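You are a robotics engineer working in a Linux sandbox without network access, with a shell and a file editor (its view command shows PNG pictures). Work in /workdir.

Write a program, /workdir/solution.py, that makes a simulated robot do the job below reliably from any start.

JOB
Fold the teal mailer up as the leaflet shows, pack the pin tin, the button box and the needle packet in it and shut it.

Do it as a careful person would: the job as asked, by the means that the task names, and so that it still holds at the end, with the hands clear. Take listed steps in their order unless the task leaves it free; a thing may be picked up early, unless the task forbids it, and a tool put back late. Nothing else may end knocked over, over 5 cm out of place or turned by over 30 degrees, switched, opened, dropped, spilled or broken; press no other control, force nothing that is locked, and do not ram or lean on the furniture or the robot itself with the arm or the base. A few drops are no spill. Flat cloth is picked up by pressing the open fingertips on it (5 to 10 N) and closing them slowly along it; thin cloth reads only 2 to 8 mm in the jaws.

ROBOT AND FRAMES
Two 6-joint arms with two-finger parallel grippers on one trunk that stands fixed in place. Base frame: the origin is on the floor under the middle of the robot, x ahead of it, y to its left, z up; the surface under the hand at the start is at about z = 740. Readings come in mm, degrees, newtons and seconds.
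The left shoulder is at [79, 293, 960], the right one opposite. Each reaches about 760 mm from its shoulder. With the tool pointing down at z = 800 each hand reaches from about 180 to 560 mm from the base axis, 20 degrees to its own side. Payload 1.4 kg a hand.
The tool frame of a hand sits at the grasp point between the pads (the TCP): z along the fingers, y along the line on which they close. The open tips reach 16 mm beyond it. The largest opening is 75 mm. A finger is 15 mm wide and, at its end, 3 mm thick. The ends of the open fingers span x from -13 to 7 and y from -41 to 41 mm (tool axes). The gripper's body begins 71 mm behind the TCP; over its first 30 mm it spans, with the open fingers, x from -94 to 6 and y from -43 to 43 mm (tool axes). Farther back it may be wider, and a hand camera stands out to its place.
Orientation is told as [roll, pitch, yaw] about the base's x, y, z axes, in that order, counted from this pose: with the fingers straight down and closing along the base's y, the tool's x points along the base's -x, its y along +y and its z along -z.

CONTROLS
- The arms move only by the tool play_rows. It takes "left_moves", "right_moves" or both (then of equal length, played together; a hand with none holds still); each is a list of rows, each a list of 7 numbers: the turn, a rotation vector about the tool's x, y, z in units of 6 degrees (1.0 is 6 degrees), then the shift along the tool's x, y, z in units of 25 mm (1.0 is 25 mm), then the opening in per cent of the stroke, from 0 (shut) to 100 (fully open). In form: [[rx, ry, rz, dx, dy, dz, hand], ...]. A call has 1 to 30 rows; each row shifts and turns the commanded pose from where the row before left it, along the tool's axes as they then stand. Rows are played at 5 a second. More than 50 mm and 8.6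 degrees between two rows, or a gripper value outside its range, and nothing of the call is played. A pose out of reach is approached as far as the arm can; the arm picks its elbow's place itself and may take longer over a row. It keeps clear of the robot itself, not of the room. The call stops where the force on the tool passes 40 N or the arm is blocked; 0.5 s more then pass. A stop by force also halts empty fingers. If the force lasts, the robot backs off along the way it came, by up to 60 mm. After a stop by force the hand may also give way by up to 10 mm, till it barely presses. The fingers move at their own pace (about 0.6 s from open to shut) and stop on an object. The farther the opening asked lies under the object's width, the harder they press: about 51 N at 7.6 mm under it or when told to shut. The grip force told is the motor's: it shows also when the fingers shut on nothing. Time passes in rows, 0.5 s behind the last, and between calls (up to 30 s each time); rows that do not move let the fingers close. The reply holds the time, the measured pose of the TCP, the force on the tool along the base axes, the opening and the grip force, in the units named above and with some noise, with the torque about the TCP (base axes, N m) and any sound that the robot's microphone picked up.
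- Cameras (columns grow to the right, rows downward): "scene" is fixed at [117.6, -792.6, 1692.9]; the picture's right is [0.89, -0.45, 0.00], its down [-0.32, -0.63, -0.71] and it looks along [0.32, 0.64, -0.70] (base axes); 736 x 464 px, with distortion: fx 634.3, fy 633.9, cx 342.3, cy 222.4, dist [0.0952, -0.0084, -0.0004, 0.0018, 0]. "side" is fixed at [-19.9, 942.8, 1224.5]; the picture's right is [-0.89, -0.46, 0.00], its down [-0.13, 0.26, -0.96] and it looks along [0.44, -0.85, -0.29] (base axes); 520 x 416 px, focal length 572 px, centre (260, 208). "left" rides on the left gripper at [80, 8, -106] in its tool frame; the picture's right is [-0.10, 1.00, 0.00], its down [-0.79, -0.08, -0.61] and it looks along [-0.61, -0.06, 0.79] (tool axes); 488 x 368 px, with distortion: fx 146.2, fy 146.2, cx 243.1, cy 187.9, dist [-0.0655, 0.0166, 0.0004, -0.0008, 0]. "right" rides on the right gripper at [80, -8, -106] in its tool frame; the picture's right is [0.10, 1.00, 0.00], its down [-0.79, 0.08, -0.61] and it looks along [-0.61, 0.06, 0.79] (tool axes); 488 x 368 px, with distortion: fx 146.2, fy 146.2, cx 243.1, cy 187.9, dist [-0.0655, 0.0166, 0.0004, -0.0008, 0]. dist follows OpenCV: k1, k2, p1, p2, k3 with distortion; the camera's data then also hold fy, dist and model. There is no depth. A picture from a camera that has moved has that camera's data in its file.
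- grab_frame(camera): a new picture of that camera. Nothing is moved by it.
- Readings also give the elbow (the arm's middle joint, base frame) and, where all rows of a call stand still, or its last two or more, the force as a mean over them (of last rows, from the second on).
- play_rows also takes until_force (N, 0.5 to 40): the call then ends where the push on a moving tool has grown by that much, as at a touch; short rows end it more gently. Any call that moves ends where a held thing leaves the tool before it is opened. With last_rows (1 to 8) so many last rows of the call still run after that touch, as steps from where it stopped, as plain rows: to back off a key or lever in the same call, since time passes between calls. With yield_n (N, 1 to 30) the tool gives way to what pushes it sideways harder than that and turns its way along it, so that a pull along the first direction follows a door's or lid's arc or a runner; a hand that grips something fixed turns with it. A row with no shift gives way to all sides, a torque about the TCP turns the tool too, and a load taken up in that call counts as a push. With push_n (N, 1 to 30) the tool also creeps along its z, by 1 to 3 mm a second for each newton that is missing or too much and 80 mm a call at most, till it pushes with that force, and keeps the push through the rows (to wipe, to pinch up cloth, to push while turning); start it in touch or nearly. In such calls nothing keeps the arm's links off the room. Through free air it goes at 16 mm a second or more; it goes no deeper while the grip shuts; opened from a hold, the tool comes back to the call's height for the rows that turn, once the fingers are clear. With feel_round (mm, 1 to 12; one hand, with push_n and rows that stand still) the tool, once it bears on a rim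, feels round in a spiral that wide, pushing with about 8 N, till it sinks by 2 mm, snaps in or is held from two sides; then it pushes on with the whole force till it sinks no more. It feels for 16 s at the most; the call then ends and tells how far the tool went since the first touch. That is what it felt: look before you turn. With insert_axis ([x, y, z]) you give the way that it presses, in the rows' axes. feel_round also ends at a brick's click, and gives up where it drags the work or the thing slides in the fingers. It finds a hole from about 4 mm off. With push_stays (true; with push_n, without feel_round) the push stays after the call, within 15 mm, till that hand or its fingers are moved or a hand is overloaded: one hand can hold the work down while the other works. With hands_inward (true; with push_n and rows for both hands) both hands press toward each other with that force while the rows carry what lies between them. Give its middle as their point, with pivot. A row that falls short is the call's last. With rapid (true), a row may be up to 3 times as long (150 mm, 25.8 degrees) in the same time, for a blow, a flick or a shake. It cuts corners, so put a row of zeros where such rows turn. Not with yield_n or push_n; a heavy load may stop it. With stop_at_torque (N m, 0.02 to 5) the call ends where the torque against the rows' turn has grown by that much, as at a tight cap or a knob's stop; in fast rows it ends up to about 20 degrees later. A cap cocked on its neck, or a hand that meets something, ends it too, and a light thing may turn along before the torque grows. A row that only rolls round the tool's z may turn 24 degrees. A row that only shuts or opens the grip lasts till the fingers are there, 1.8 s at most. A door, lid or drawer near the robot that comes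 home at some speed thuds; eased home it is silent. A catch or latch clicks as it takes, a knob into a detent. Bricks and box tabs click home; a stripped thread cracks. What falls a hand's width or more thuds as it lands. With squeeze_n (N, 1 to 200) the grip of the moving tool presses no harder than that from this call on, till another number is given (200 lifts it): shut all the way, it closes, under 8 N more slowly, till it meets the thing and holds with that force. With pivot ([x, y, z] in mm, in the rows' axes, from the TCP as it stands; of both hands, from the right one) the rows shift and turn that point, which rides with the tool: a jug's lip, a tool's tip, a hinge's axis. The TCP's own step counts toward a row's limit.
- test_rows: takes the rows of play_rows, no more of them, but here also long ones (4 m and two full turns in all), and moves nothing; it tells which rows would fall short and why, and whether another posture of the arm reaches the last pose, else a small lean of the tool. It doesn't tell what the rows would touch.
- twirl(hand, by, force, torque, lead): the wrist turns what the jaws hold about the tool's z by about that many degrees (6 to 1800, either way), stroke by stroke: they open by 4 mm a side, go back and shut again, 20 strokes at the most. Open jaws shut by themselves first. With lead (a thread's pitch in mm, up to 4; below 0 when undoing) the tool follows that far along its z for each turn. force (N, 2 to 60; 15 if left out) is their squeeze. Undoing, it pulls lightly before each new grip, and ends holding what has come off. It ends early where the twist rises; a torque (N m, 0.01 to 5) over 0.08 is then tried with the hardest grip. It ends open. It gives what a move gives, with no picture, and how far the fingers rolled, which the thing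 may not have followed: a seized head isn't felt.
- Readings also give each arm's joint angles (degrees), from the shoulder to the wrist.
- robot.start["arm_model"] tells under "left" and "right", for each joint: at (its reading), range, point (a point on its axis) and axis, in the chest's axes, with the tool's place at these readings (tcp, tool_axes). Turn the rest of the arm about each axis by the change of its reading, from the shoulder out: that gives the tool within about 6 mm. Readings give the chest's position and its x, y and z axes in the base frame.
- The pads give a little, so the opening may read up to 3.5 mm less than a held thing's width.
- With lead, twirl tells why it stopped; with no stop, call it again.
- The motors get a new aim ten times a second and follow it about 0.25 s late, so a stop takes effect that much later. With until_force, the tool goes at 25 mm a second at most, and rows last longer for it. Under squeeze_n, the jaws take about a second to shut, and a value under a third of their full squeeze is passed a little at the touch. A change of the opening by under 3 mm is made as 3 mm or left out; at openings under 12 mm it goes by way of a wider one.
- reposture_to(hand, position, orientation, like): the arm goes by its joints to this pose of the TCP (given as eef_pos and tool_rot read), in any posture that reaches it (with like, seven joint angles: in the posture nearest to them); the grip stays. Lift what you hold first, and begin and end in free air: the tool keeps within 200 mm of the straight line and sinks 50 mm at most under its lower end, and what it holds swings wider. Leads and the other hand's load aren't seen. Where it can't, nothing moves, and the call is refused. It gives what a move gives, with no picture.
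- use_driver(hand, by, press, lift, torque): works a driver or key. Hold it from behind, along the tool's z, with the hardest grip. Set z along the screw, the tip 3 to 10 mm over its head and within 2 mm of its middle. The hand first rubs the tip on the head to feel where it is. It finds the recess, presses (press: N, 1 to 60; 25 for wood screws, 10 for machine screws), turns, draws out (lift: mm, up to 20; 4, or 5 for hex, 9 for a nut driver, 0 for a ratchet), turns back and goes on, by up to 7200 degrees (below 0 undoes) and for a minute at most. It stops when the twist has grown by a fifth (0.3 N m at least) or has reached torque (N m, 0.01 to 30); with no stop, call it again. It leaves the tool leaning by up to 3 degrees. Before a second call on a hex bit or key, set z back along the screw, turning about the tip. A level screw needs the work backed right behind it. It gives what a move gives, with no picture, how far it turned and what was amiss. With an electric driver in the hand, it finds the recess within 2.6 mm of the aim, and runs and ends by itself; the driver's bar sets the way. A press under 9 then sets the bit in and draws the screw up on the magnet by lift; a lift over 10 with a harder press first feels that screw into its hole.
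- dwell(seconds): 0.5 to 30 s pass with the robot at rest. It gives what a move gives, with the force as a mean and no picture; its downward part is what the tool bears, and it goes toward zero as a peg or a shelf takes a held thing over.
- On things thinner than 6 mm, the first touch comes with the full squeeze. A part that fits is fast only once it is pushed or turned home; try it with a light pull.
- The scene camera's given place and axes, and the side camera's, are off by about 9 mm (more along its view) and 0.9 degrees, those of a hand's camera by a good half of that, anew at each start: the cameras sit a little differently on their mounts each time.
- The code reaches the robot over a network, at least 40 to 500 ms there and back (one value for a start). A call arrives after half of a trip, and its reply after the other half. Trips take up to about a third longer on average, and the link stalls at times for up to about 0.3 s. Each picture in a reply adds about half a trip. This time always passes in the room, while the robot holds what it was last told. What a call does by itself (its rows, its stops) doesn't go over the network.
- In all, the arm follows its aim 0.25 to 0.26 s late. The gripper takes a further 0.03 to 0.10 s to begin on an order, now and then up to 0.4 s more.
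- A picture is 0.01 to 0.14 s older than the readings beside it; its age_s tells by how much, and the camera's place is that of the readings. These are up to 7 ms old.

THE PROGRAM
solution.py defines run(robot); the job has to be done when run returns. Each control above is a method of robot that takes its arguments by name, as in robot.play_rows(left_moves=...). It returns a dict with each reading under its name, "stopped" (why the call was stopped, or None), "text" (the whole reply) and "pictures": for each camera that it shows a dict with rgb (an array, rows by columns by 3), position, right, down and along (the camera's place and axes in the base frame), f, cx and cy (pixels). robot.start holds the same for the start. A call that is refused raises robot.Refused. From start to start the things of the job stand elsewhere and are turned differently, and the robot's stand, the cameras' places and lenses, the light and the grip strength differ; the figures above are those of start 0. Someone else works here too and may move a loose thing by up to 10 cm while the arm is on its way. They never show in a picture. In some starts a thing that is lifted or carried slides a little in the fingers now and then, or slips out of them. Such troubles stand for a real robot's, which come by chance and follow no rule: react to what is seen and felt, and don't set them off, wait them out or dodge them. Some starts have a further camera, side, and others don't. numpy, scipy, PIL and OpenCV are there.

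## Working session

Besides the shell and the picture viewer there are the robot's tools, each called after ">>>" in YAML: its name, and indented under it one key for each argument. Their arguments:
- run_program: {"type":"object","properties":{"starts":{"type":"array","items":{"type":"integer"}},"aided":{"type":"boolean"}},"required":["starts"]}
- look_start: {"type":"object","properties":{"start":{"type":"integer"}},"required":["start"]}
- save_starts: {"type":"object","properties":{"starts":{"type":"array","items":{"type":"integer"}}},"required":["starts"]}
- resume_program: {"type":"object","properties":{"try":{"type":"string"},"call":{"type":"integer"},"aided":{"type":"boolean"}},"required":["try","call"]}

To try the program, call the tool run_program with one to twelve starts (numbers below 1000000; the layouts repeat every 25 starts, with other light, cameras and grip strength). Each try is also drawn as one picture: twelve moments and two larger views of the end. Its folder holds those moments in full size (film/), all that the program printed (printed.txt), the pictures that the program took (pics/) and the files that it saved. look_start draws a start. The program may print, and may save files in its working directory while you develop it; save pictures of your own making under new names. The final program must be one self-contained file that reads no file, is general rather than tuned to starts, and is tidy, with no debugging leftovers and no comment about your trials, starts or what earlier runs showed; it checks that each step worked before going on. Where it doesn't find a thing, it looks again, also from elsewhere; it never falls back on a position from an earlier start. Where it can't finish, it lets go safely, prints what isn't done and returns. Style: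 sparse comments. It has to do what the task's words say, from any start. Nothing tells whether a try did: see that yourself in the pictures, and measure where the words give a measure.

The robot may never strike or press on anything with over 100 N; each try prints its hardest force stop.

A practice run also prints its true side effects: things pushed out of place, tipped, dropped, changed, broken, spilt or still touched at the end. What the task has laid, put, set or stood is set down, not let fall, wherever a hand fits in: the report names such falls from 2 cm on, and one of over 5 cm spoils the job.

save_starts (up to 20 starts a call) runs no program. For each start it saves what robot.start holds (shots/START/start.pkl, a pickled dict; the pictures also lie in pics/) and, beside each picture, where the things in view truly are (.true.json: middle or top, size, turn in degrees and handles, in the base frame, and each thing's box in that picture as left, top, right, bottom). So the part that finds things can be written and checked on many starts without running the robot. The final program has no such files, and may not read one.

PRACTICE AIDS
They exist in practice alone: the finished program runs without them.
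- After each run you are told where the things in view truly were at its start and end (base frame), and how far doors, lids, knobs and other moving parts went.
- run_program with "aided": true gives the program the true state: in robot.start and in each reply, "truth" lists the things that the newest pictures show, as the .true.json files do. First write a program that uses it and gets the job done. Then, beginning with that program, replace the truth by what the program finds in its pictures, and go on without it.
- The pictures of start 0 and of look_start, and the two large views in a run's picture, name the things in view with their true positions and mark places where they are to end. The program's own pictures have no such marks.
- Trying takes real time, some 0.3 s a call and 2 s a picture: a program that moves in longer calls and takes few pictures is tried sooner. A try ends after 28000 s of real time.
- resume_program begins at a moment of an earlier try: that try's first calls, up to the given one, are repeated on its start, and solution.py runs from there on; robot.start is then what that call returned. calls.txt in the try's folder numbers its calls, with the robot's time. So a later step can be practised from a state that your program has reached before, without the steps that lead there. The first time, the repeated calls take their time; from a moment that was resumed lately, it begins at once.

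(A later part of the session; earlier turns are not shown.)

```bash
cd /workdir && cat src/a_geometry.py src/b_arm.py
```

```text
"""Folds the teal mailer, packs the three items in it and shuts it.

Lengths are in mm and angles in degrees. The mailer's frame lies in the middle of its floor,
with x along the front wall and y toward the lid.
"""
import copy
import re

import cv2
import numpy as np
from scipy.ndimage import binary_opening, minimum_filter1d
from scipy.optimize import minimize
from scipy.spatial import cKDTree
from scipy.spatial.distance import cdist

X, Y, Z = np.eye(3)
TABLE = 740.0
CARD = 3.0
TIP = np.array([0.0, 0.0, 16.0])


class Setback(Exception):
    """A step did not go as planned."""


# ---------------------------------------------------------------- geometry

def unit(v):
    return np.asarray(v, float) / np.linalg.norm(v)


def cos_sin(angle):
    return np.cos(np.radians(angle)), np.sin(np.radians(angle))


def wrap(angle, period=360):
    return (angle + period / 2) % period - period / 2


def pose(position=(0, 0, 0), rotvec=(0, 0, 0)):
    T = np.eye(4)
    T[:3, :3] = cv2.Rodrigues(np.radians(np.asarray(rotvec, float)))[0]
    T[:3, 3] = position
    return T


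def turn(rotvec, about=(0, 0, 0)):
    T = pose(rotvec=rotvec)
    T[:3, 3] = about - T[:3, :3] @ about
    return T


def inv(T):
    return np.linalg.inv(T)


def rotvec_of(T):
    return np.degrees(cv2.Rodrigues(np.ascontiguousarray(T[:3, :3]))[0].ravel())


def apply(T, points):
    return np.asarray(points, float) @ T[:3, :3].T + T[:3, 3]


def blend(A, B, t):
    T = A @ pose(rotvec=t * rotvec_of(inv(A) @ B))
    T[:3, 3] = A[:3, 3] + t * (B[:3, 3] - A[:3, 3])
    return T


def raised(T, height):
    return pose(Z * height) @ T


def backed(T, distance):
    return T @ pose(-Z * distance)


def lean(toward_x=0.0, toward_y=0.0):
    """Direction of fingers that point down, with the wrist leaning by these angles."""
    return -unit([np.tan(np.radians(toward_x)), np.tan(np.radians(toward_y)), 1])


def tool(point, along, camera_side, at=TIP):
    """Tool pose that puts the tool's point `at` on `point`."""
    z = unit(along)
    x = unit(camera_side - z * np.dot(camera_side, z))
    T = np.eye(4)
    T[:3, :3] = np.c_[x, np.cross(z, x), z]
    T[:3, 3] = point - T[:3, :3] @ at
    return T


def chain_end(lengths, folds):
    """End point and direction of a chain of hinged panels."""
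    angles = np.cumsum(folds)
    return np.array(cos_sin(angles)) @ lengths, angles[-1]


def slopes(function, x, indices=None, step=0.05):
    """Derivatives of a vector function, one column for each index."""
    x = np.asarray(x, float)
    here = function(x)
    shifts = np.eye(len(x))[slice(None) if indices is None else indices]
    return np.stack([(function(x + step * shift) - here) / step for shift in shifts], -1)


# ---------------------------------------------------------------- arms

LIMITS = np.array([[-148, 173], [-88, 118], [24, 175], [-88, 88], [2, 178], [-118, 118]])
STIFFNESS = np.array([5, 5, 4, 0.25, 0.25, 0.2])  # N m per degree
ZEROED_AT = np.array([400.0, 300.0, 800.0])  # about here the readings fit whatever the joints' offsets
SHOULDER = np.array([60.0, 300.0, 960.0])
UPPER_ARM, FOREARM, ELBOW_KINK = 264.0, 252.24, 13.76
FINGER_HEIGHT = [0, 6, 12, 21, 28, 34, 42, 50, 59, 66, 76]
FINGER_BACK = [-8, -11, -17, -26, -33, -40, -52, -68, -88, -92, -92]
FINGER_THICKNESS = [3, 3, 3.5, 5, 7, 9, 12, 16, 21, 23, 23]


def finger_points(width, heights=FINGER_HEIGHT, across=7):
    points = []
    for height in heights:
        back = np.interp(height, FINGER_HEIGHT, FINGER_BACK)
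        outer = width / 2 + np.interp(height, FINGER_HEIGHT, FINGER_THICKNESS)
        points += [[x, y, TIP[2] - height] for x in np.linspace(back, 7, 2 + int((7 - back) / across))
                   for y in (-outer, outer)]
    return np.array(points)


GRIPPER_SPHERES = np.array(
    [[x, y, z, 0] for x in np.linspace(-94, 6, 9) for y in np.linspace(-43, 43, 7) for z in (-71, -85)
     if abs(y) > 40 or x < -90 or x > 5]
    + [[-44, 0, z, 30] for z in range(-100, -170, -14)]
    + [[x, 0, -106, 6] for x in range(-10, 80, 12)] + [[80, 0, -108, 18]], float)


def camera_pose(picture):
    return tool(picture["position"], picture["along"], np.array(picture["right"]), np.zeros(3))


class Arm:
    """Kinematics and calibration of one arm. All poses are true ones, not readings."""

    def __init__(self, name, reply):
        self.name, self.reply = name, reply
        self.side = 1 if name == "left" else -1
        self.mirror = np.diag([1.0, self.side, 1, 1])
        self.errors = np.zeros(18)  # joint offsets, the camera's shift and turn, the base's shift and turn
        self.base = np.eye(4)
        self.zeroed = self.solve(tool(apply(self.mirror, ZEROED_AT), -Z, -X, np.zeros(3)))[0]
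        self.mount = inv(self.reading) @ camera_pose(reply["pictures"][name])
        self.tip_in_camera = None
        self.opening = self.width
        self.other = self.aim = self.command = self.hold = None

    def links(self, q):
        radial = np.array([*cos_sin(-q[0]), 0])
        normal = np.array([-radial[1], radial[0], 0])
        c, s = cos_sin(np.array([q[1], q[1] + q[2] - ELBOW_KINK, q[1] + q[2] + q[3], q[4], q[5]]))
        shoulder = SHOULDER + 20 * radial
        elbow = shoulder + UPPER_ARM * (radial * s[0] + Z * c[0])
        wrist = elbow + FOREARM * (radial * s[1] + Z * c[1])
        forward, level = radial * s[2] + Z * c[2], radial * c[2] - Z * s[2]
        z = forward * s[3] - normal * c[3]
        x = level * c[4] - np.cross(z, level) * s[4]
        hand = wrist + 74 * forward
        T = tool(hand + 44 * x, z, x, -166.3 * Z)
        joints = np.array([shoulder, elbow, wrist, hand, hand - 50 * level])
        return self.mirror @ T @ self.mirror, apply(self.mirror, joints)

    def nominal(self, q):
        return self.links(q)[0]

    def forward(self, q):
        return self.base @ self.nominal(q)

    def base_with(self, errors):
        here, there = self.nominal(self.zeroed)[:3, 3], self.nominal(self.zeroed + errors[:6])[:3, 3]
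        return turn(errors[15:18], here) @ pose(errors[12:15] + here - there)

    def corrected(self, reading, joints, errors):
        return self.base_with(errors) @ self.nominal(joints + errors[:6]) @ inv(self.nominal(joints)) @ reading

    def solve(self, T):
        """Joint angles for a pose, and their least margin to the limits."""
        x, _, z, point = (self.mirror @ inv(self.base) @ T @ self.mirror)[:3].T
        hand = point - 44 * x - 166.3 * z - SHOULDER
        azimuth = np.degrees(np.arctan2(hand[1], hand[0]))
        radial = np.array([*cos_sin(azimuth), 0])
        normal = np.array([-radial[1], radial[0], 0])
        pitch = np.degrees(np.arctan2(z @ radial, z[2]))
        c, s = cos_sin(pitch)
        out, up = hand @ radial - 74 * s - 20, hand[2] - 74 * c
        span = np.clip(np.hypot(out, up), 30, UPPER_ARM + FOREARM - 0.01)
        q2 = np.degrees(np.arctan2(out, up) - np.arccos((UPPER_ARM**2 + span**2 - FOREARM**2) / (2 * UPPER_ARM * span)))
        q3 = np.degrees(np.arccos((span**2 - UPPER_ARM**2 - FOREARM**2) / (2 * UPPER_ARM * FOREARM))) + ELBOW_KINK
        level = radial * c - Z * s
        q = np.array([-azimuth, q2, q3, wrap(pitch - q2 - q3), 90 + np.degrees(np.arcsin(np.clip(z @ normal, -1, 1))),
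                      -np.degrees(np.arctan2(x @ np.cross(z, level), x @ level))])
        margins = (q - self.errors[:6] - LIMITS.T) * [[1], [-1]]
        return q, margins.min() - max(0, np.hypot(out, up) - span)

    def to_command(self, T):
        q = self.solve(T)[0]
        return self.nominal(q - self.errors[:6]) @ inv(self.forward(q)) @ T

    def loaded(self, T, force, at=TIP):
        """The aim at which the soft joints exert `force` while the tool rests at T."""
        q = self.solve(T)[0]
        torques = force @ slopes(lambda a: apply(self.forward(a), at), q) * np.degrees(1e-3)
        return self.forward(q + torques / STIFFNESS) @ inv(self.forward(q)) @ T

    def spheres(self, T, width):
        joints = apply(self.base, self.links(self.solve(T)[0])[1])
        hand = np.r_[np.pad(finger_points(width), ((0, 0), (0, 1))), GRIPPER_SPHERES]
        hand[:, :3] = apply(T, hand[:, :3])
        return np.vstack([hand] + [np.c_[np.linspace(joints[i], joints[i + 1], n), np.full(n, radius)]
                                   for i, n, radius in ((3, 4, 42), (2, 4, 36), (1, 10, 35), (0, 8, 38))])

    @property
    def joints(self):
        return np.delete(self.reply[self.name + "_joint angles"], 2)

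    @property
    def reading(self):
        roll, pitch, yaw = self.reply[self.name + "_tool_rot"]
        return pose(self.reply[self.name + "_eef_pos"], Z * yaw) @ turn(Y * pitch) @ turn(X * roll) @ turn(Y * 180)

    @property
    def pose(self):
        return self.corrected(self.reading, self.joints, self.errors)

    @property
    def width(self):
        return self.reply[self.name + "_gripper_width"]
```

```bash
cd /workdir && cat src/c_shapes.py src/d_vision.py
```

```text
# ---------------------------------------------------------------- shapes

def arc(x, y, radius, start, end):
    return [(x + radius * c, y + radius * s) for c, s in zip(*cos_sin(np.linspace(start, end, 5)))]


def blank_panels():
    """For each panel of the flat blank: parent, a point on its crease, the crease's axis, outline."""
    def symmetric(half):
        return np.r_[half, np.multiply(half, (-1, 1))[::-1]]

    panels = {
        "floor": (None, None, None, symmetric([(78.3, -46.5), (78.3, 46.5)])),
        "front": ("floor", -46.5 * Y, -X, symmetric(arc(0, -101.5, 10.6, 80, 0) + [(75, -101.5), (75, -46.5)])),
        "back": ("floor", 46.5 * Y, X, symmetric([(75, 46.5), (75, 101.5)])),
        "lid": ("back", 101.5 * Y, X, symmetric([(67, 101.5), (67, 191.3)])),
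        "tuck": ("lid", 191.3 * Y, X, symmetric([(62.5, 191.3)] + arc(40.5, 218, 22, 0, 90))),
    }
    ear = np.array([(75, 50), (114, 50), (117.2, 53.5), (117.2, 83.5), (92, 98.6), (75, 99.2)])
    for side in (1, -1):
        for name, parent, outline in (
                ("front ear", "front", ear * (1, -1)),
                ("back ear", "back", ear),
                ("outer wall", "floor", [(78.3, -48), (133.4, -48), (133.4, 48), (78.3, 48)]),
                ("wall top", ("outer wall", side), [(133.4, -43.9), (140.2, -43.9), (140.2, 43.9), (133.4, 43.9)]),
                ("inner wall", ("wall top", side), [(140.2, -43.9), (193, -41), (193, 41), (140.2, 43.9)]),
                ("wing", "lid", [(67, 103.5), (80, 107), (95, 118.5), (105, 129), (113, 143), (113, 169), (67, 185)])):
            panels[name, side] = (parent, side * outline[0][0] * X, -side * Y, np.multiply(outline, (side, 1)))
    return panels


PANELS = blank_panels()
SLOT = {name: 5 + i for i, name in enumerate(PANELS) if i}


class Shape:
    """Faces on rigid parts. A state is x, y, z, yaw, two tilts and any crease angles."""

    def __init__(self, colour, faces):
        self.colour = colour
        outlines = [np.concatenate([np.linspace(a, b, 1 + int(np.linalg.norm(b - a) / 5), endpoint=False)
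                                    for a, b in zip(corners, np.roll(corners, -1, 0))]) for _, corners in faces]
        counts = [len(outline) for outline in outlines]
        self.local = np.pad(np.concatenate(outlines), ((0, 0), (0, 1)), constant_values=1)
        self.part = np.repeat([part for part, _ in faces], counts)
        self.faces = np.split(np.arange(sum(counts)), np.cumsum(counts)[:-1])
        self.next = np.concatenate([np.roll(face, -1) for face in self.faces])

    def frames(self, state):
        return [placement(state)]

    def points(self, state, chosen=slice(None)):
        return np.einsum("nij,nj->ni", np.array(self.frames(state))[self.part[chosen], :3], self.local[chosen])


class Mailer(Shape):
    def __init__(self):
        faces, filling = [], []
        for part, (*_, outline) in enumerate(PANELS.values()):
            contour = outline.astype(np.float32)
            corners = np.pad(outline[::int(np.sign(cv2.contourArea(contour, True)))], ((0, 0), (0, 1)))
            faces += [(part, corners + Z * CARD / 2), (part, corners[::-1] - Z * CARD / 2)]
            grid = np.mgrid[-196:197:8, -104:241:8].reshape(2, -1).T.astype(float)
            filling.append(np.array([[*p, 0] for p in grid if cv2.pointPolygonTest(contour, tuple(p), False) >= 0]))
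        super().__init__("teal", faces)
        self.filling = filling

    def frames(self, state):
        frames = {"floor": placement(state)}
        for name, slot in SLOT.items():
            parent, point, axis, _ = PANELS[name]
            frames[name] = frames[parent] @ turn(axis * state[slot], point)
        return list(frames.values())

    def frame(self, state, name):
        return self.frames(state)[list(PANELS).index(name)]

    def cloud(self, state):
        return np.vstack([self.points(state)] + [apply(*pair) for pair in zip(self.frames(state), self.filling)])


class Item(Shape):
    HEIGHT = 16.0

    def __init__(self, name, colour, length, width, place):
        self.name, self.length, self.width, self.place = name, length, width, place
        top = np.array([[1, 1, 1], [-1, 1, 1], [-1, -1, 1], [1, -1, 1]]) * [length, width, self.HEIGHT] / 2
        foot = top * [1, 1, -1]
        sides = [np.array([top[i - 1], foot[i - 1], foot[i], top[i]]) for i in range(4)]
        super().__init__(colour, [(0, corners) for corners in [top] + sides])
        self.state, self.packed = None, False


def finger_shape(width):
    faces = []
    for side in (1, -1):
        edge = [[6.3, side * (width / 2 + out), z] for out, z in ((0, 12.4), (1.5, 12.4), (6.3, -15), (15, -36), (0, -36))]
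        pad = [[x, side * width / 2, z] for x, z in ((6.3, 12.4), (6.3, -36), (-41.6, -36), (-18.4, 0.5), (-7, 12.4))]
        faces += [(0, np.array(edge[::-side])), (0, np.array(pad[::-side]))]
    return Shape("dark", faces)


def placement(state):
    return pose(state[:3], [state[4], state[5], 0]) @ turn(Z * state[3])


def state_of(T):
    yaw = np.degrees(np.arctan2(T[1, 0] - T[0, 1], T[0, 0] + T[1, 1]))
    return np.r_[T[:3, 3], yaw, rotvec_of(T @ turn(-Z * yaw))[:2]]


def flat_state(x, y, yaw):
    return np.r_[x, y, TABLE + CARD / 2, yaw, np.zeros(2 + len(SLOT))]


def creased(state, angles):
    state = state.copy()
    state[[SLOT[name] for name in angles]] = list(angles.values())
    return state


MAILER = Mailer()
FLAT = np.zeros(6 + len(SLOT))


# ---------------------------------------------------------------- vision

def chroma(rgb):
    scale = rgb.max(-1) + 10
    return (rgb[..., 0] - rgb[..., 1]) / scale, (rgb[..., 1] - rgb[..., 2]) / scale


def sample(image, pixels):
    pixels = pixels.astype(np.float32)
    return cv2.remap(image, pixels[..., 0], pixels[..., 1], cv2.INTER_LINEAR)


class View:
    """A hand camera's picture. Its evidence is 1 on a colour, -1 on bare wood and 0 elsewhere."""

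    def __init__(self, arm, picture):
        self.arm, self.lens, self.joints, self.reading = arm, picture, arm.joints, arm.reading
        self.rgb = picture["rgb"].astype(np.float32)
        self.camera = self.camera_with(arm.errors)
        smooth = cv2.GaussianBlur(self.rgb, (0, 0), 0.7)
        red, yellow = chroma(smooth)
        self.yellowness = yellow
        teal = (red < -0.13) & (abs(yellow - 0.07) < 0.19)
        wood = (red > 0.04) & (yellow > 0.11) & (yellow < 0.35)
        dark = (smooth[..., 0] < 0.42 * np.median(smooth[wood | (red == red.max())][:, 0])) & (red > -0.06) & (yellow > -0.1)
        wood &= ~dark
        masks = {"teal": teal, "dark": dark, "red": (red > 0.42) & (yellow < 0.15), "blue": yellow < -0.17,
                 "yellow": (yellow > 0.38) & (abs(red - 0.19) < 0.17)}
        self.evidence = {colour: np.float32(mask) - (~mask & (wood | teal)) for colour, mask in masks.items()}

    def camera_with(self, errors):
        return self.arm.corrected(self.reading, self.joints, errors) @ self.arm.mount @ pose(errors[6:9], errors[9:12])

    def project(self, points):
        local = apply(inv(self.camera), points)
        x, y = np.moveaxis(local[..., :2] / np.maximum(local[..., 2:], 5), -1, 0)
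        k1, k2, p1, p2, k3 = self.lens.get("dist", np.zeros(5))
        r = np.minimum(x * x + y * y, 9)
        gain = 1 + r * (k1 + r * (k2 + r * k3))
        x, y = x * gain + 2 * p1 * x * y + p2 * (r + 2 * x * x), y * gain + p1 * (r + 2 * y * y) + 2 * p2 * x * y
        focal = self.lens["f"], self.lens.get("fy", self.lens["f"])
        return np.clip(np.stack([x, y], -1) * focal + (self.lens["cx"], self.lens["cy"]), -3000, 3000)

    def render(self, shape, state):
        """Mask of the shape, its outline pixels and the indices of those that face the camera."""
        pixels = self.project(shape.points(state))
        mask = np.zeros(self.rgb.shape[:2], np.uint8)
        facing = [face for face in shape.faces if cv2.contourArea(pixels[face].astype(np.float32), True) < 0]
        for face in facing:
            cv2.fillPoly(mask, [np.round(pixels[face] * 16).astype(np.int32)], 1, shift=4)
        return mask, pixels, np.concatenate(facing + [np.zeros(0, int)])

    def edges(self, shape, state, reach):
        """Silhouette points, their outward normals and how far out the picture's edge lies (nan if unseen)."""
        mask, pixels, chosen = self.render(shape, state)
        along = pixels[shape.next[chosen]] - pixels[chosen]
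        length = np.linalg.norm(along, axis=1, keepdims=True) + 1e-9
        middle, normals = pixels[chosen] + along / 2, along[:, ::-1] * (-1, 1) / length
        framed = (middle > 4).all(1) & (middle < np.array(mask.shape[::-1]) - 5).all(1)
        keep = framed & (length[:, 0] > 0.8)
        if keep.any():
            keep &= sample(mask, middle[:, None] + normals[:, None] * [[2], [4]]).sum(1) == 0
        chosen, middle, normals = chosen[keep], middle[keep], normals[keep]
        if not len(chosen):
            return chosen, normals, np.zeros(0)
        offsets, half = np.arange(-reach - 2.5, reach + 2.6, 0.5), 5
        lines = middle[:, None] + normals[:, None] * offsets[:, None]
        evidence, rgb = sample(self.evidence[shape.colour], lines), sample(self.rgb, lines)
        windows = np.lib.stride_tricks.sliding_window_view(rgb, 2 * half + 1, axis=1)
        contrast = windows[..., 0] - windows[..., -1]
        cover = np.einsum("nkcw,nkc->nkw", windows - windows[..., -1:], contrast) / ((contrast**2).sum(-1) + 1)[..., None]
        shift = (np.clip(cover, 0, 1).sum(-1) - half - 0.5) / 2
        crossing = (evidence[:, :-2 * half] > 0.6) & (evidence[:, 2 * half:] < -0.6) & (abs(shift) < 0.6)
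        gaps = np.where(crossing, offsets[half:-half] + shift, np.inf)
        gaps = gaps[np.arange(len(gaps)), abs(gaps).argmin(1)]
        hidden = (abs(evidence[:, [len(offsets) // 2 - half, len(offsets) // 2 + half]]) < 0.3).any(1)
        return chosen, normals, np.where(np.isinf(gaps) & hidden, np.nan, gaps)


def overlap(shape, state, views):
    return sum(cv2.sumElems(cv2.bitwise_and(view.evidence[shape.colour], view.evidence[shape.colour],
                                            mask=view.render(shape, state)[0]))[0] for view in views)


def climb(shape, state, steps, views, scales=(1, 0.5, 0.25), least_gain=0):
    """Coarse search for the state that covers most of the shape's colour."""
    best = overlap(shape, state, views)
    moves = np.eye(len(state))[list(steps)] * np.array(list(steps.values()))[:, None]
    for scale in scales:
        for _ in range(8):
            before = best
            for move in np.r_[moves, -moves] * scale:
                score = overlap(shape, state + move, views)
                if score > best + least_gain:
                    best, state = score, state + move
            if best == before:
                break
    return best, state


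class Fit:
    """Least-squares match of a shape's silhouette to the pictures' edges, under a prior."""

    def __init__(self, shape, state, spread, views, prior=None, reaches=(9, 6, 4, 3, 2, 2)):
        prior = state if prior is None else prior
        free = np.flatnonzero(spread)
        stiffness = np.diag(spread[free] ** -2.0)
        self.state, self.camera = state.copy(), views[0].camera
        for reach in reaches:
            rows, gaps = [], []
            for view in views:
                chosen, normals, seen = view.edges(shape, self.state, reach)
                ends = np.r_[chosen, shape.next[chosen]]
                motion = slopes(lambda s: view.project(shape.points(s, ends)), self.state, free)
                rows.append(np.einsum("enik,ni->nk", motion.reshape(2, -1, 2, len(free)), normals) / 2)
                gaps.append(seen)
            rows, gaps = np.concatenate(rows), np.concatenate(gaps)
            found = np.isfinite(gaps)
            rows, misses, noise = rows[found], np.zeros(found.sum()), max(0.5, reach / 4)
            for _ in range(5):
                weighted = rows.T / (noise**2 + misses**2) / 3
                self.information = weighted @ rows + stiffness
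                change = np.linalg.solve(self.information,
                                         weighted @ gaps[found] + stiffness @ (prior - self.state)[free])
                misses = gaps[found] - rows @ change
            self.state[free] += change
        self.matched = int((abs(misses) < 1.5).sum())
        self.quality = self.matched / max(1, (~np.isnan(gaps)).sum())
        self.doubt = np.zeros(len(state))
        self.doubt[free] = np.sqrt(np.diag(np.linalg.inv(self.information)))


GRID = np.stack(np.meshgrid(np.arange(60, 960, 4.0), np.arange(-760, 520, 4.0), [TABLE], indexing="ij"), -1)[:, :, 0]


def blobs(view, colour, height):
    """Middle and area of each patch of a colour, as if it lay at this height over the table."""
    seen = sample(view.evidence[colour], view.project(GRID + Z * height)) > 0.5
    count, labels = cv2.connectedComponents(cv2.morphologyEx(seen.astype(np.uint8), cv2.MORPH_CLOSE, np.ones((3, 3))))
    return sorted(((16.0 * (labels == i).sum(), *GRID[labels == i].mean(0)[:2]) for i in range(1, count)), reverse=True)


def top_view(views, images, height=0):
    """One layer on the grid for each picture, masked where it doesn't show that place."""
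    layers = []
    for view, image in zip(views, images):
        pixels, rays = view.project(GRID + Z * height), apply(inv(view.camera), GRID)
        seen = (pixels > 2).all(-1) & (pixels < np.array(image.shape[::-1]) - 3).all(-1)
        seen &= (rays[..., 2] > 0.45 * np.linalg.norm(rays, axis=-1)) & (sample(view.evidence["dark"], pixels) < 0.5)
        layers.append(np.ma.array(sample(image, pixels), mask=~seen))
    return np.ma.array(layers)


def find_table(views, blank):
    """Limits of the free table top: near edge, leaflet (for each y of the grid), left end and reels."""
    xs, ys = GRID[:, 0, 0], GRID[0, :, 1]
    x, y = apply(placement(blank), 45 * Y)[:2]
    wood = top_view(views, [-view.evidence["teal"] for view in views])
    tint = top_view(views, [view.yellowness for view in views])
    around = np.hypot(GRID[..., 0] - x, GRID[..., 1] - y) < 230
    for layer, bare in zip(tint, wood):
        layer -= np.ma.median(layer[around & (bare.filled(0) > 0.9)])
    tint, wood = np.ma.median(tint, axis=0), wood.mean(0).filled(0)
    covered = sum((top_view(views, [view.evidence[colour] for view in views], 8) > 0.5).mean(0).filled(0)
                  for colour in ("red", "yellow", "blue"))
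    covered = cv2.dilate(np.uint8((covered > 0.3) & (GRID[..., 1] > y)), np.ones((5, 5))) > 0
    covered |= cKDTree(MAILER.cloud(blank)).query(GRID)[0] < 14

    def step(profile, places, low, high):
        rise = np.convolve(profile, np.repeat([1, -1], 4), "same")
        return places[np.where((places > low) & (places < high), rise, -np.inf).argmax()] - 2

    tint = np.ma.array(tint.clip(-0.1, 0), mask=tint.mask | covered)
    near = step(np.ma.median(tint[:, abs(ys - y) < 300], axis=1).filled(-0.1), xs, 110, x)
    rows = (xs > near + 20) & (xs < near + 340)
    left_end = step(-np.ma.median(tint[rows], axis=0).filled(-0.1), ys, y + 150, 450)
    blocked = ~covered & ((wood < 0.5) | (tint.filled(-1) < -0.09))
    right_end = ys[(blocked[rows].mean(0) > 0.2) & (ys < y - 130) | (ys == ys[0])].max() + 24
    blocked &= (GRID[..., 0] > x + 130) & (ys > right_end) & (ys < left_end - 15)
    far = np.where(binary_opening(blocked, np.ones((4, 4))), GRID[..., 0], xs[-1]).min(0) - 6
    return near, minimum_filter1d(far, 9), left_end, right_end


def find_item(item, views, table):
    """State of an item that lies on a part of the grid, or None."""
    votes = top_view(views, [view.evidence[item.colour] for view in views], 12) > 0.5
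    density = cv2.blur(votes.mean(0).filled(0) * table, (7, 7))
    i, j = np.unravel_index(density.argmax(), density.shape)
    views = [view for view, seen in zip(views, votes.filled(False)) if seen[i - 3:i + 4, j - 3:j + 4].sum() > 20]
    if not views:
        return None
    views = sorted(views, key=lambda view: np.linalg.norm(view.camera[:3, 3] - GRID[i, j]))[:3]
    starts = [np.r_[GRID[i, j] + Z * item.HEIGHT / 2, yaw, 0, 0] for yaw in (0, 45, 90, 135)]
    rough = max((climb(item, s, {0: 6, 1: 6, 3: 15}, views) for s in starts), key=lambda t: t[0])[1]
    fit = Fit(item, rough, np.array([10, 10, 0, 15, 0, 0]), views, reaches=(4, 3, 2, 2))
    return fit.state if fit.matched > 10 and fit.quality > 0.5 else None


def find_blank(view):
    """Rough state of the flat blank from one picture, or None."""
    patches = blobs(view, "teal", 0)
    if not patches or patches[0][0] < 30000:
        return None
    starts = [flat_state(*(patches[0][1:] - apply(turn(Z * yaw), 45 * Y)[:2]), yaw) for yaw in range(0, 360, 20)]
    tries = sorted((climb(MAILER, s, {0: 24, 1: 24, 3: 10}, [view], [1]) for s in starts), key=lambda t: -t[0])
    return max((climb(MAILER, s, {0: 12, 1: 12, 3: 5}, [view]) for _, s in tries[:5]), key=lambda t: t[0])[1]


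def find_fingertips(arm, views):
    """Where the middle of the open fingertips lies in the camera's frame, or None."""
    mount = arm.mount @ pose(arm.errors[6:9], arm.errors[9:12])
    views = [copy.copy(view) for view in views]
    for view in views:
        view.camera = mount
    fit = Fit(finger_shape(arm.width), np.zeros(6), np.array([5, 5, 5, 0.3, 0.3, 0.3]), views)
    return apply(inv(mount) @ placement(fit.state), TIP) if fit.matched > 20 * len(views) else None


def calibrate(arms, sightings):
    """Joint offsets and camera mounts from sightings (view, fit, rest) of the flat blank.

    Sightings with the same `rest` saw the blank in the same place. Returns its last place.
    """
    x = np.r_[arms[0].errors, arms[1].errors, np.zeros(3 + 3 * sightings[-1][2])]
    for _, fit, rest in sightings:
        x[36 + 3 * rest:][:3] = fit.state[[0, 1, 3]]
    spread = np.r_[2 * [0.5, 0.5, 0.5, 3, 2, 3, 4, 4, 7, 0.4, 0.4, 0.4, 2, 2, 2, 0.4, 0.4, 0.2], np.full(len(x) - 36, 1e4)]
    for attempt in range(5):
        information, pull = np.diag(spread**-2.0), -x / spread**2
        for view, fit, rest in sightings:
            def miss(v):
                state = state_of(fit.camera @ inv(view.camera_with(v)) @ placement(flat_state(*v[18:])))
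                return wrap(state - fit.state[:6])

            slots = np.r_[18 * arms.index(view.arm) + np.arange(18), 36 + 3 * rest + np.arange(3)]
            error, rows = miss(x[slots]), slopes(miss, x[slots])
            weight = np.linalg.inv(np.linalg.inv(fit.information) + 0.12**2 * rows[:, :6] @ rows[:, :6].T)
            if attempt > 1:
                weight /= 1 + (error @ weight @ error / 30) ** 2
            information[np.ix_(slots, slots)] += rows.T @ weight @ rows
            pull[slots] -= rows.T @ weight @ error
        for i, arm in enumerate(arms):
            def tip_miss(v):
                return apply(inv(arm.mount @ pose(v[:3], v[3:])), TIP) - arm.tip_in_camera

            if arm.tip_in_camera is not None:
                slots = 18 * i + np.arange(6, 12)
                rows = slopes(tip_miss, x[slots])
                information[np.ix_(slots, slots)] += rows.T @ rows / 0.5**2
                pull[slots] -= rows.T @ tip_miss(x[slots]) / 0.5**2
        x += np.linalg.solve(information, pull)
    for arm, errors in zip(arms, (x[:18], x[18:36])):
        arm.errors, arm.base = errors, arm.base_with(errors)
    for view, *_ in sightings:
        view.camera = view.camera_with(view.arm.errors)
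    return flat_state(*x[-3:])
```

```bash
cd /workdir && cat src/e_rig.py src/f_poses.py
```

```text
# ---------------------------------------------------------------- motion

JOINT_WEIGHTS = np.array([1, 1, 1, 1, 1, 0.5])


class Rig:
    """Moves both arms by true poses and keeps them clear of the room and of each other."""

    def __init__(self, robot):
        self.robot = robot
        self.arms = self.left, self.right = [Arm(name, robot.start) for name in ("left", "right")]
        self.left.other, self.right.other = self.right, self.left
        self.random = np.random.default_rng(1)
        self.near, self.far, self.left_end, self.right_end = 0.0, np.full(GRID.shape[1], 520.0), 0.0, 1e3
        self.middle = 0.0
        self.clicks = 0
        self.settle()

    def note(self, reply):
        for arm in self.arms:
            arm.reply = reply
        self.clicks += bool(re.search(r"heard:.*click", reply["text"]))
        return reply

    def settle(self):
        for arm in self.arms:
            arm.command, arm.aim = arm.reading, arm.pose

    def wait(self, seconds):
        self.note(self.robot.dwell(seconds=seconds))

    def picture(self, arm):
        return View(arm, self.robot.grab_frame(camera=arm.name)["pictures"][arm.name])

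    def move(self, arm, poses, opening=None, step=20, rest=1):
        """Goes through the poses. A single opening is set at once, a list of them along the way."""
        poses = np.reshape(poses, (-1, 4, 4))
        if opening is not None and not np.ndim(opening):
            arm.opening, opening = opening, None
        self.play([{arm: (T, arm.opening if opening is None else opening[i])} for i, T in enumerate(poses)], step, rest)

    def move_both(self, legs, step=20, rest=1):
        self.play([{arm: (T, arm.opening) for arm, T in leg.items()} for leg in legs], step, rest)

    def jaws(self, arm, opening, rest=3):
        self.move(arm, arm.aim, opening, rest=rest)

    def play(self, legs, step, rest):
        rows, leg_of_row = {arm: [] for arm in self.arms}, []
        for index, leg in enumerate(legs):
            goals = {arm: leg.get(arm, (arm.aim, arm.opening)) for arm in self.arms}
            commands = {arm: arm.to_command(goals[arm][0]) for arm in self.arms}
            changes = [inv(arm.command) @ commands[arm] for arm in self.arms]
            count = 1 + int(max(max(np.linalg.norm(D[:3, 3]) / step, np.linalg.norm(rotvec_of(D)) / min(8, 0.7 * step))
                                for D in changes))
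            for arm in self.arms:
                path = [blend(arm.command, commands[arm], t) for t in np.linspace(0, 1, count + 1)]
                for A, B, opening in zip(path, path[1:], np.linspace(arm.opening, goals[arm][1], count + 1)[1:]):
                    D = inv(A) @ B
                    rows[arm].append(np.r_[rotvec_of(D) / 6, D[:3, 3] / 25, min(100, opening / 0.75)].tolist())
                arm.command, (arm.aim, arm.opening) = commands[arm], goals[arm]
            leg_of_row += [index] * count
        for arm in self.arms:
            rows[arm] += [[0] * 6 + rows[arm][-1][6:]] * rest
        for first in range(0, len(leg_of_row) + rest, 30):
            moves = {arm.name + "_moves": rows[arm][first:first + 30] for arm in self.arms}
            reply = self.note(self.robot.play_rows(**moves))
            reason = reply["stopped"] or ("out of reach" if "out of reach" in reply["text"] else None)
            if reason:
                number = re.search(r"row (\d+)", reason)
                row = min(first + (int(number[1]) - 1 if number else 0), len(leg_of_row) - 1)
                for arm in self.arms:
                    arm.command, arm.opening = arm.reading, rows[arm][row][6] * 0.75
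                if "left the tool" in reason:
                    return self.play(legs[leg_of_row[row]:], step, rest)
                self.settle()
                raise Setback(reason)

    def table_margins(self, points):
        """Room between points and the leaflet, the reels and the robot's platform."""
        x, y, z = points[:, :3].T
        return [np.interp(y, GRID[0, :, 1], self.far) + 0.3 * (z - TABLE) - x,
                np.maximum(y - self.right_end, z - TABLE - 90),
                np.maximum(np.maximum(x - 160, z - 865), np.minimum(x - 80, 800 - z))]

    def margins(self, arm, T, opening, other, things):
        """Room left at a pose; `other` are the other arm's spheres, `things` a tree of points to keep off."""
        spheres = arm.spheres(T, opening)
        centres, index = spheres[:, :3], np.arange(len(spheres))
        housing = np.linalg.norm(centres - apply(arm.mirror, SHOULDER - 20 * Z), axis=1) - 90
        gaps = self.table_margins(centres) + [
            np.where(index < len(index) - 18, housing, np.inf),
            np.where(index < 24, np.inf, centres[:, 2] - TABLE + 8),
            (cdist(centres, other[:, :3]) - other[:, 3]).min(1) - 5,
            things.query(centres, distance_upper_bound=120)[0]]
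        return np.r_[(gaps - spheres[:, 3]).min(1), 3 * arm.solve(T)[1]]

    def clearance(self, arm, poses, opening, things):
        other = arm.other.spheres(arm.other.pose, arm.other.opening)
        return min(self.margins(arm, T, opening, other, things).min() for T in poses)

    def things(self):
        return cKDTree(np.zeros((1, 3)))

    def travel(self, arm, goal, opening=None):
        """Goes to a pose through free air, by the first route that leaves room."""
        opening = arm.opening if opening is None else opening
        widest, things = max(opening, arm.opening), self.things()
        wanted = min(20, self.clearance(arm, [arm.aim, goal], widest, things) - 2)

        def joints(T):
            return np.clip(arm.solve(T)[0], *(LIMITS.T + arm.errors[:6] + [[5], [-5]]))

        def route(lift_from, lift_to, by_home):
            stops = [raised(arm.aim, lift_from)] * (lift_from > 0) + [self.home_pose(arm)] * by_home
            stops = [arm.solve(arm.aim)[0], *map(joints, stops + [raised(goal, lift_to)] * (lift_to > 0)), arm.solve(goal)[0]]
            return [arm.forward(q) for a, b in zip(stops, stops[1:])
                    for q in np.linspace(a, b, 2 + int((abs(b - a) / [4, 4, 5, 7, 7, 8]).max()))[1:]]

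        best = -np.inf, None
        for choice in sorted(np.ndindex(4, 4, 2), key=lambda c: c[0] + c[1] + 2.5 * c[2]):
            poses = route(50 * choice[0], 50 * choice[1], choice[2])
            best = max(best, (self.clearance(arm, poses, widest, things), poses), key=lambda option: option[0])
            if best[0] >= wanted:
                break
        self.move(arm, best[1], opening, step=40)

    def home_pose(self, arm):
        return tool([330, self.middle + 300 * arm.side, 920], lean(8, 8 * arm.side), 0.6 * arm.side * Y - X)

    def go_home(self, arm):
        if not np.allclose(arm.aim, self.home_pose(arm), atol=0.2):
            self.travel(arm, self.home_pose(arm))

    def viewpoints(self, arm, target, distance, count):
        """Poses from which the hand's camera sees the target over its fingers, with their joint angles."""
        options, things = [], self.things()
        for _ in range(4000):
            T = tool(np.zeros(3), lean(*self.random.uniform(-40, 40, 2)), np.array([*self.random.normal(size=2), 0]))
            camera = T @ arm.mount
            sight = camera[:3, :3] @ unit(self.random.uniform([-0.5, -0.6, 1], [0.5, -0.2, 1]))
            T = pose(target - camera[:3, 3] - sight * distance * self.random.uniform(0.85, 1.15)) @ T
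            if sight[2] < -0.7 and arm.solve(T)[1] > 10 and self.clearance(arm, [T], 75, things) > 25:
                options.append(T)
                if len(options) == count:
                    break
        options = options or [self.home_pose(arm)]
        return options, np.array([arm.solve(T)[0] for T in options]) * JOINT_WEIGHTS

    def tour(self, arm, target, distance, count):
        """Viewpoints that differ as much as they can."""
        options, angles = self.viewpoints(arm, target, distance, 12 * count)
        taken = []
        while len(taken) < min(count, len(options)):
            taken.append(cdist(angles, angles[taken] if taken else [angles.mean(0)]).min(1).argmax())
        return [options[i] for i in sorted(taken, key=lambda i: angles[i, 5])]

    def glances(self, arm, target, distance, like, count=3):
        """Pictures of the target, first from a posture like the given one and then from elsewhere."""
        options, angles = self.viewpoints(arm, target, distance, 30)
        eyes = np.array([(T @ arm.mount)[:3, 3] for T in options])
        steepness = (eyes - target)[:, 2] / np.linalg.norm(eyes - target, axis=1)
        taken = [(np.linalg.norm(angles - arm.solve(like)[0] * JOINT_WEIGHTS, axis=1) - 150 * steepness).argmin()]
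        for _ in range(count):
            self.travel(arm, options[taken[-1]])
            yield self.picture(arm)
            taken.append(cdist(eyes, eyes[taken]).min(1).argmax())


# ---------------------------------------------------------------- hand poses in the mailer's frame

WALL, LID, TUCK = 55.0, 89.8, 48.7
CORNER = np.array([7.0, 0.0, 16.0])


def across_crease(origin, outward, out, height, leaning, sideways=0, at=TIP):
    """Pose in the upright plane across a long crease, with the wrist leaning outward."""
    c, s = cos_sin(leaning)
    return tool(origin + outward * out + Z * height, -Z * c - outward * s, X, np.zeros(3)) @ turn(-Y * sideways) @ pose(-at)


def behind(out, height, leaning):
    return across_crease(46.5 * Y, Y, out, height, leaning, 10, CORNER)


def before(out, height, leaning):
    return across_crease(25 * X - 46.5 * Y, -Y, out, height, leaning)


def tuck_lift_path(overlap):
    """A fingertip that bears on the tuck's edge takes it up by friction."""
    path = [behind(WALL + LID + TUCK + 3 - overlap, height, 0) for height in (-4.5, -1.5)]
    for rise, leaning in ((8, 8), (18, 22), (30, 35), (45, 45), (60, 48), (75, 48)):
        (out, height), angle = chain_end([WALL, LID, TUCK - overlap], rise * np.array([0.48, 0.39, 0.13]))
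        path.append(behind(out + 3, height - 1.5, leaning))
    return path


def lid_grip(back, slope, reach=76):
    return behind(*chain_end([WALL, reach], [back, slope - back])[0], 90 - slope)


def front_grip(angle, reach=30):
    return before(*np.multiply(reach, cos_sin(angle)), 90 - angle)


def front_push(angle):
    c, s = cos_sin(angle)
    return before(44 * c + 3 * s, 44 * s - 3 * c, 52), np.array([0, s, c])


def wall_grip(side):
    return tool([26 * side, -46.5, 35], lean(50 * side, 0), side * X)


def ear_push(wall, side, angle):
    """Shut fingers that touch an ear's outer face, and the way they push."""
    def late(first, last):
        return np.interp(angle, [60, 120], [first, last])

    name = (wall + " ear", side)
    frame = MAILER.frame(creased(FLAT, {wall: 90 if wall == "front" else late(88, 78), name: angle}), name)
    if wall == "front":
        T = tool(apply(frame, [105 * side, -46.5 - late(20, 16), 0]), lean(52 * side, late(0, 12)), side * X)
    else:  # low on the ear, or its foot jams on the floor; slim side toward the lid's wing
        tip = apply(frame, [(108 if angle < 80 else 105) * side, 46.5 + late(11, 16), 0])
        T = tool(tip, lean(32 * side, late(10, -8)), 0.15 * Y - side * X)
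    points = apply(inv(frame) @ T, finger_points(0, range(0, 66, 2), 2))
    outline = PANELS[name][3].astype(np.float32)
    depth = max(z for x, y, z in points if cv2.pointPolygonTest(outline, (x, y), False) >= 0)
    return pose(-frame[:3, 2] * (depth + CARD / 2)) @ T, frame[:3, 2]


def back_ear_grip(side, back):
    point = apply(turn(X * (back - 90)), [0, -24, 24]) + [75 * side, 46.5, 0]
    return tool(point, apply(turn(X * (back - 84) / 2), lean(10 * side, 0)), Y)


def beside(side, out, y, height, leaning, opening=0, finger=1):
    """Pose over a side flap with the upper (1) or the lower (-1) finger's tip at a point."""
    c, s = np.multiply(finger * (opening / 2 + 1.5), cos_sin(leaning))
    return tool([side * (out + c), y, height - s], lean(side * leaning, 0), Y)


def side_path(side):
    """Poses and openings: the upper finger rolls the inner wall in while the lower one raises the outer."""
    path = []
    for outer, roll, leaning, opening in ((12, 6, 52, 0), (30, 14, 55, 0), (45, 20, 56, 10), (60, 28, 58, 35),
                                          (75, 36, 58, 50), (88, 45, 58, 52)):
        (out, height), angle = chain_end([55.1, 6.8, 33], [outer, roll / 2, roll / 2])
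        c, s = cos_sin(angle)
        y = np.interp(outer, [12, 60], [-10, 18])
        path.append((beside(side, 78.3 + out + 3 * s, y, height - 3 * c, leaning, opening), opening))
    for height, leaning, opening in ((40, 45, 52), (38, 30, 50), (36, 15, 46), (34, 0, 40), (30, 0, 34), (26, 0, 28)):
        path.append((beside(side, 80, 18, height, leaning, opening, -1), opening))
    return path


def lid_frame(back, lid):
    return MAILER.frame(creased(FLAT, {"back": back, "lid": lid}), "lid") @ pose(101.5 * Y)


def wing_grip(side, back, lid, angle):
    outward = apply(turn(-side * Y * angle), side * X)
    c, s = cos_sin(20)
    return lid_frame(back, lid) @ tool([67 * side, 50, 0] + 29 * outward, -Y * c - outward * s, -outward)


def tuck_grip(side, back, lid, angle):
    c, s = cos_sin(33)
    return lid_frame(back, lid) @ pose(LID * Y, X * angle) @ tool([12 * side, 28, 0], -Y * c - side * X * s, side * X)


def wedge(side, lift, tilt, opening):
    """Pose with one fingertip on the lid's top, which stands at `lift`, and the other before the tuck."""
    (c, s), (c_side, s_side) = cos_sin(lift + tilt), cos_sin(30)
    point = apply(lid_frame(90, 90 - lift), [10, LID - 26, -CARD / 2]) - np.array([0, s, c]) * opening / 2
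    return tool(point, np.array([-side * s_side, c * c_side, -s * c_side]), side * X)


def wedge_opening(tilt, tuck):
    """The opening at which the second finger bends the tuck to this angle."""
    (c, s), (c_tuck, s_tuck) = cos_sin(tilt), cos_sin(180 - tuck - tilt)
    return (1.5 + (26 * c - 1.5 * s) * s_tuck) / c_tuck + 26 * s + 1.5 * c


def item_grip(yaw, leaning):
    """Pose in an item's frame; at yaw 0 and 180 the fingers close across its width."""
    return turn(Z * yaw) @ tool([0, 0, 3 + 7 * abs(cos_sin(leaning)[1]) - Item.HEIGHT / 2], lean(leaning, 0), X)


def packed_pose(item, height=0):
    """An item over its place on the floor, tilted so that the hand leans away from the near wall."""
    tilt = 10 * np.sign(item.place[1])
    return pose([*item.place, height + (CARD + item.HEIGHT + item.width * abs(cos_sin(tilt)[1])) / 2], X * tilt)
```

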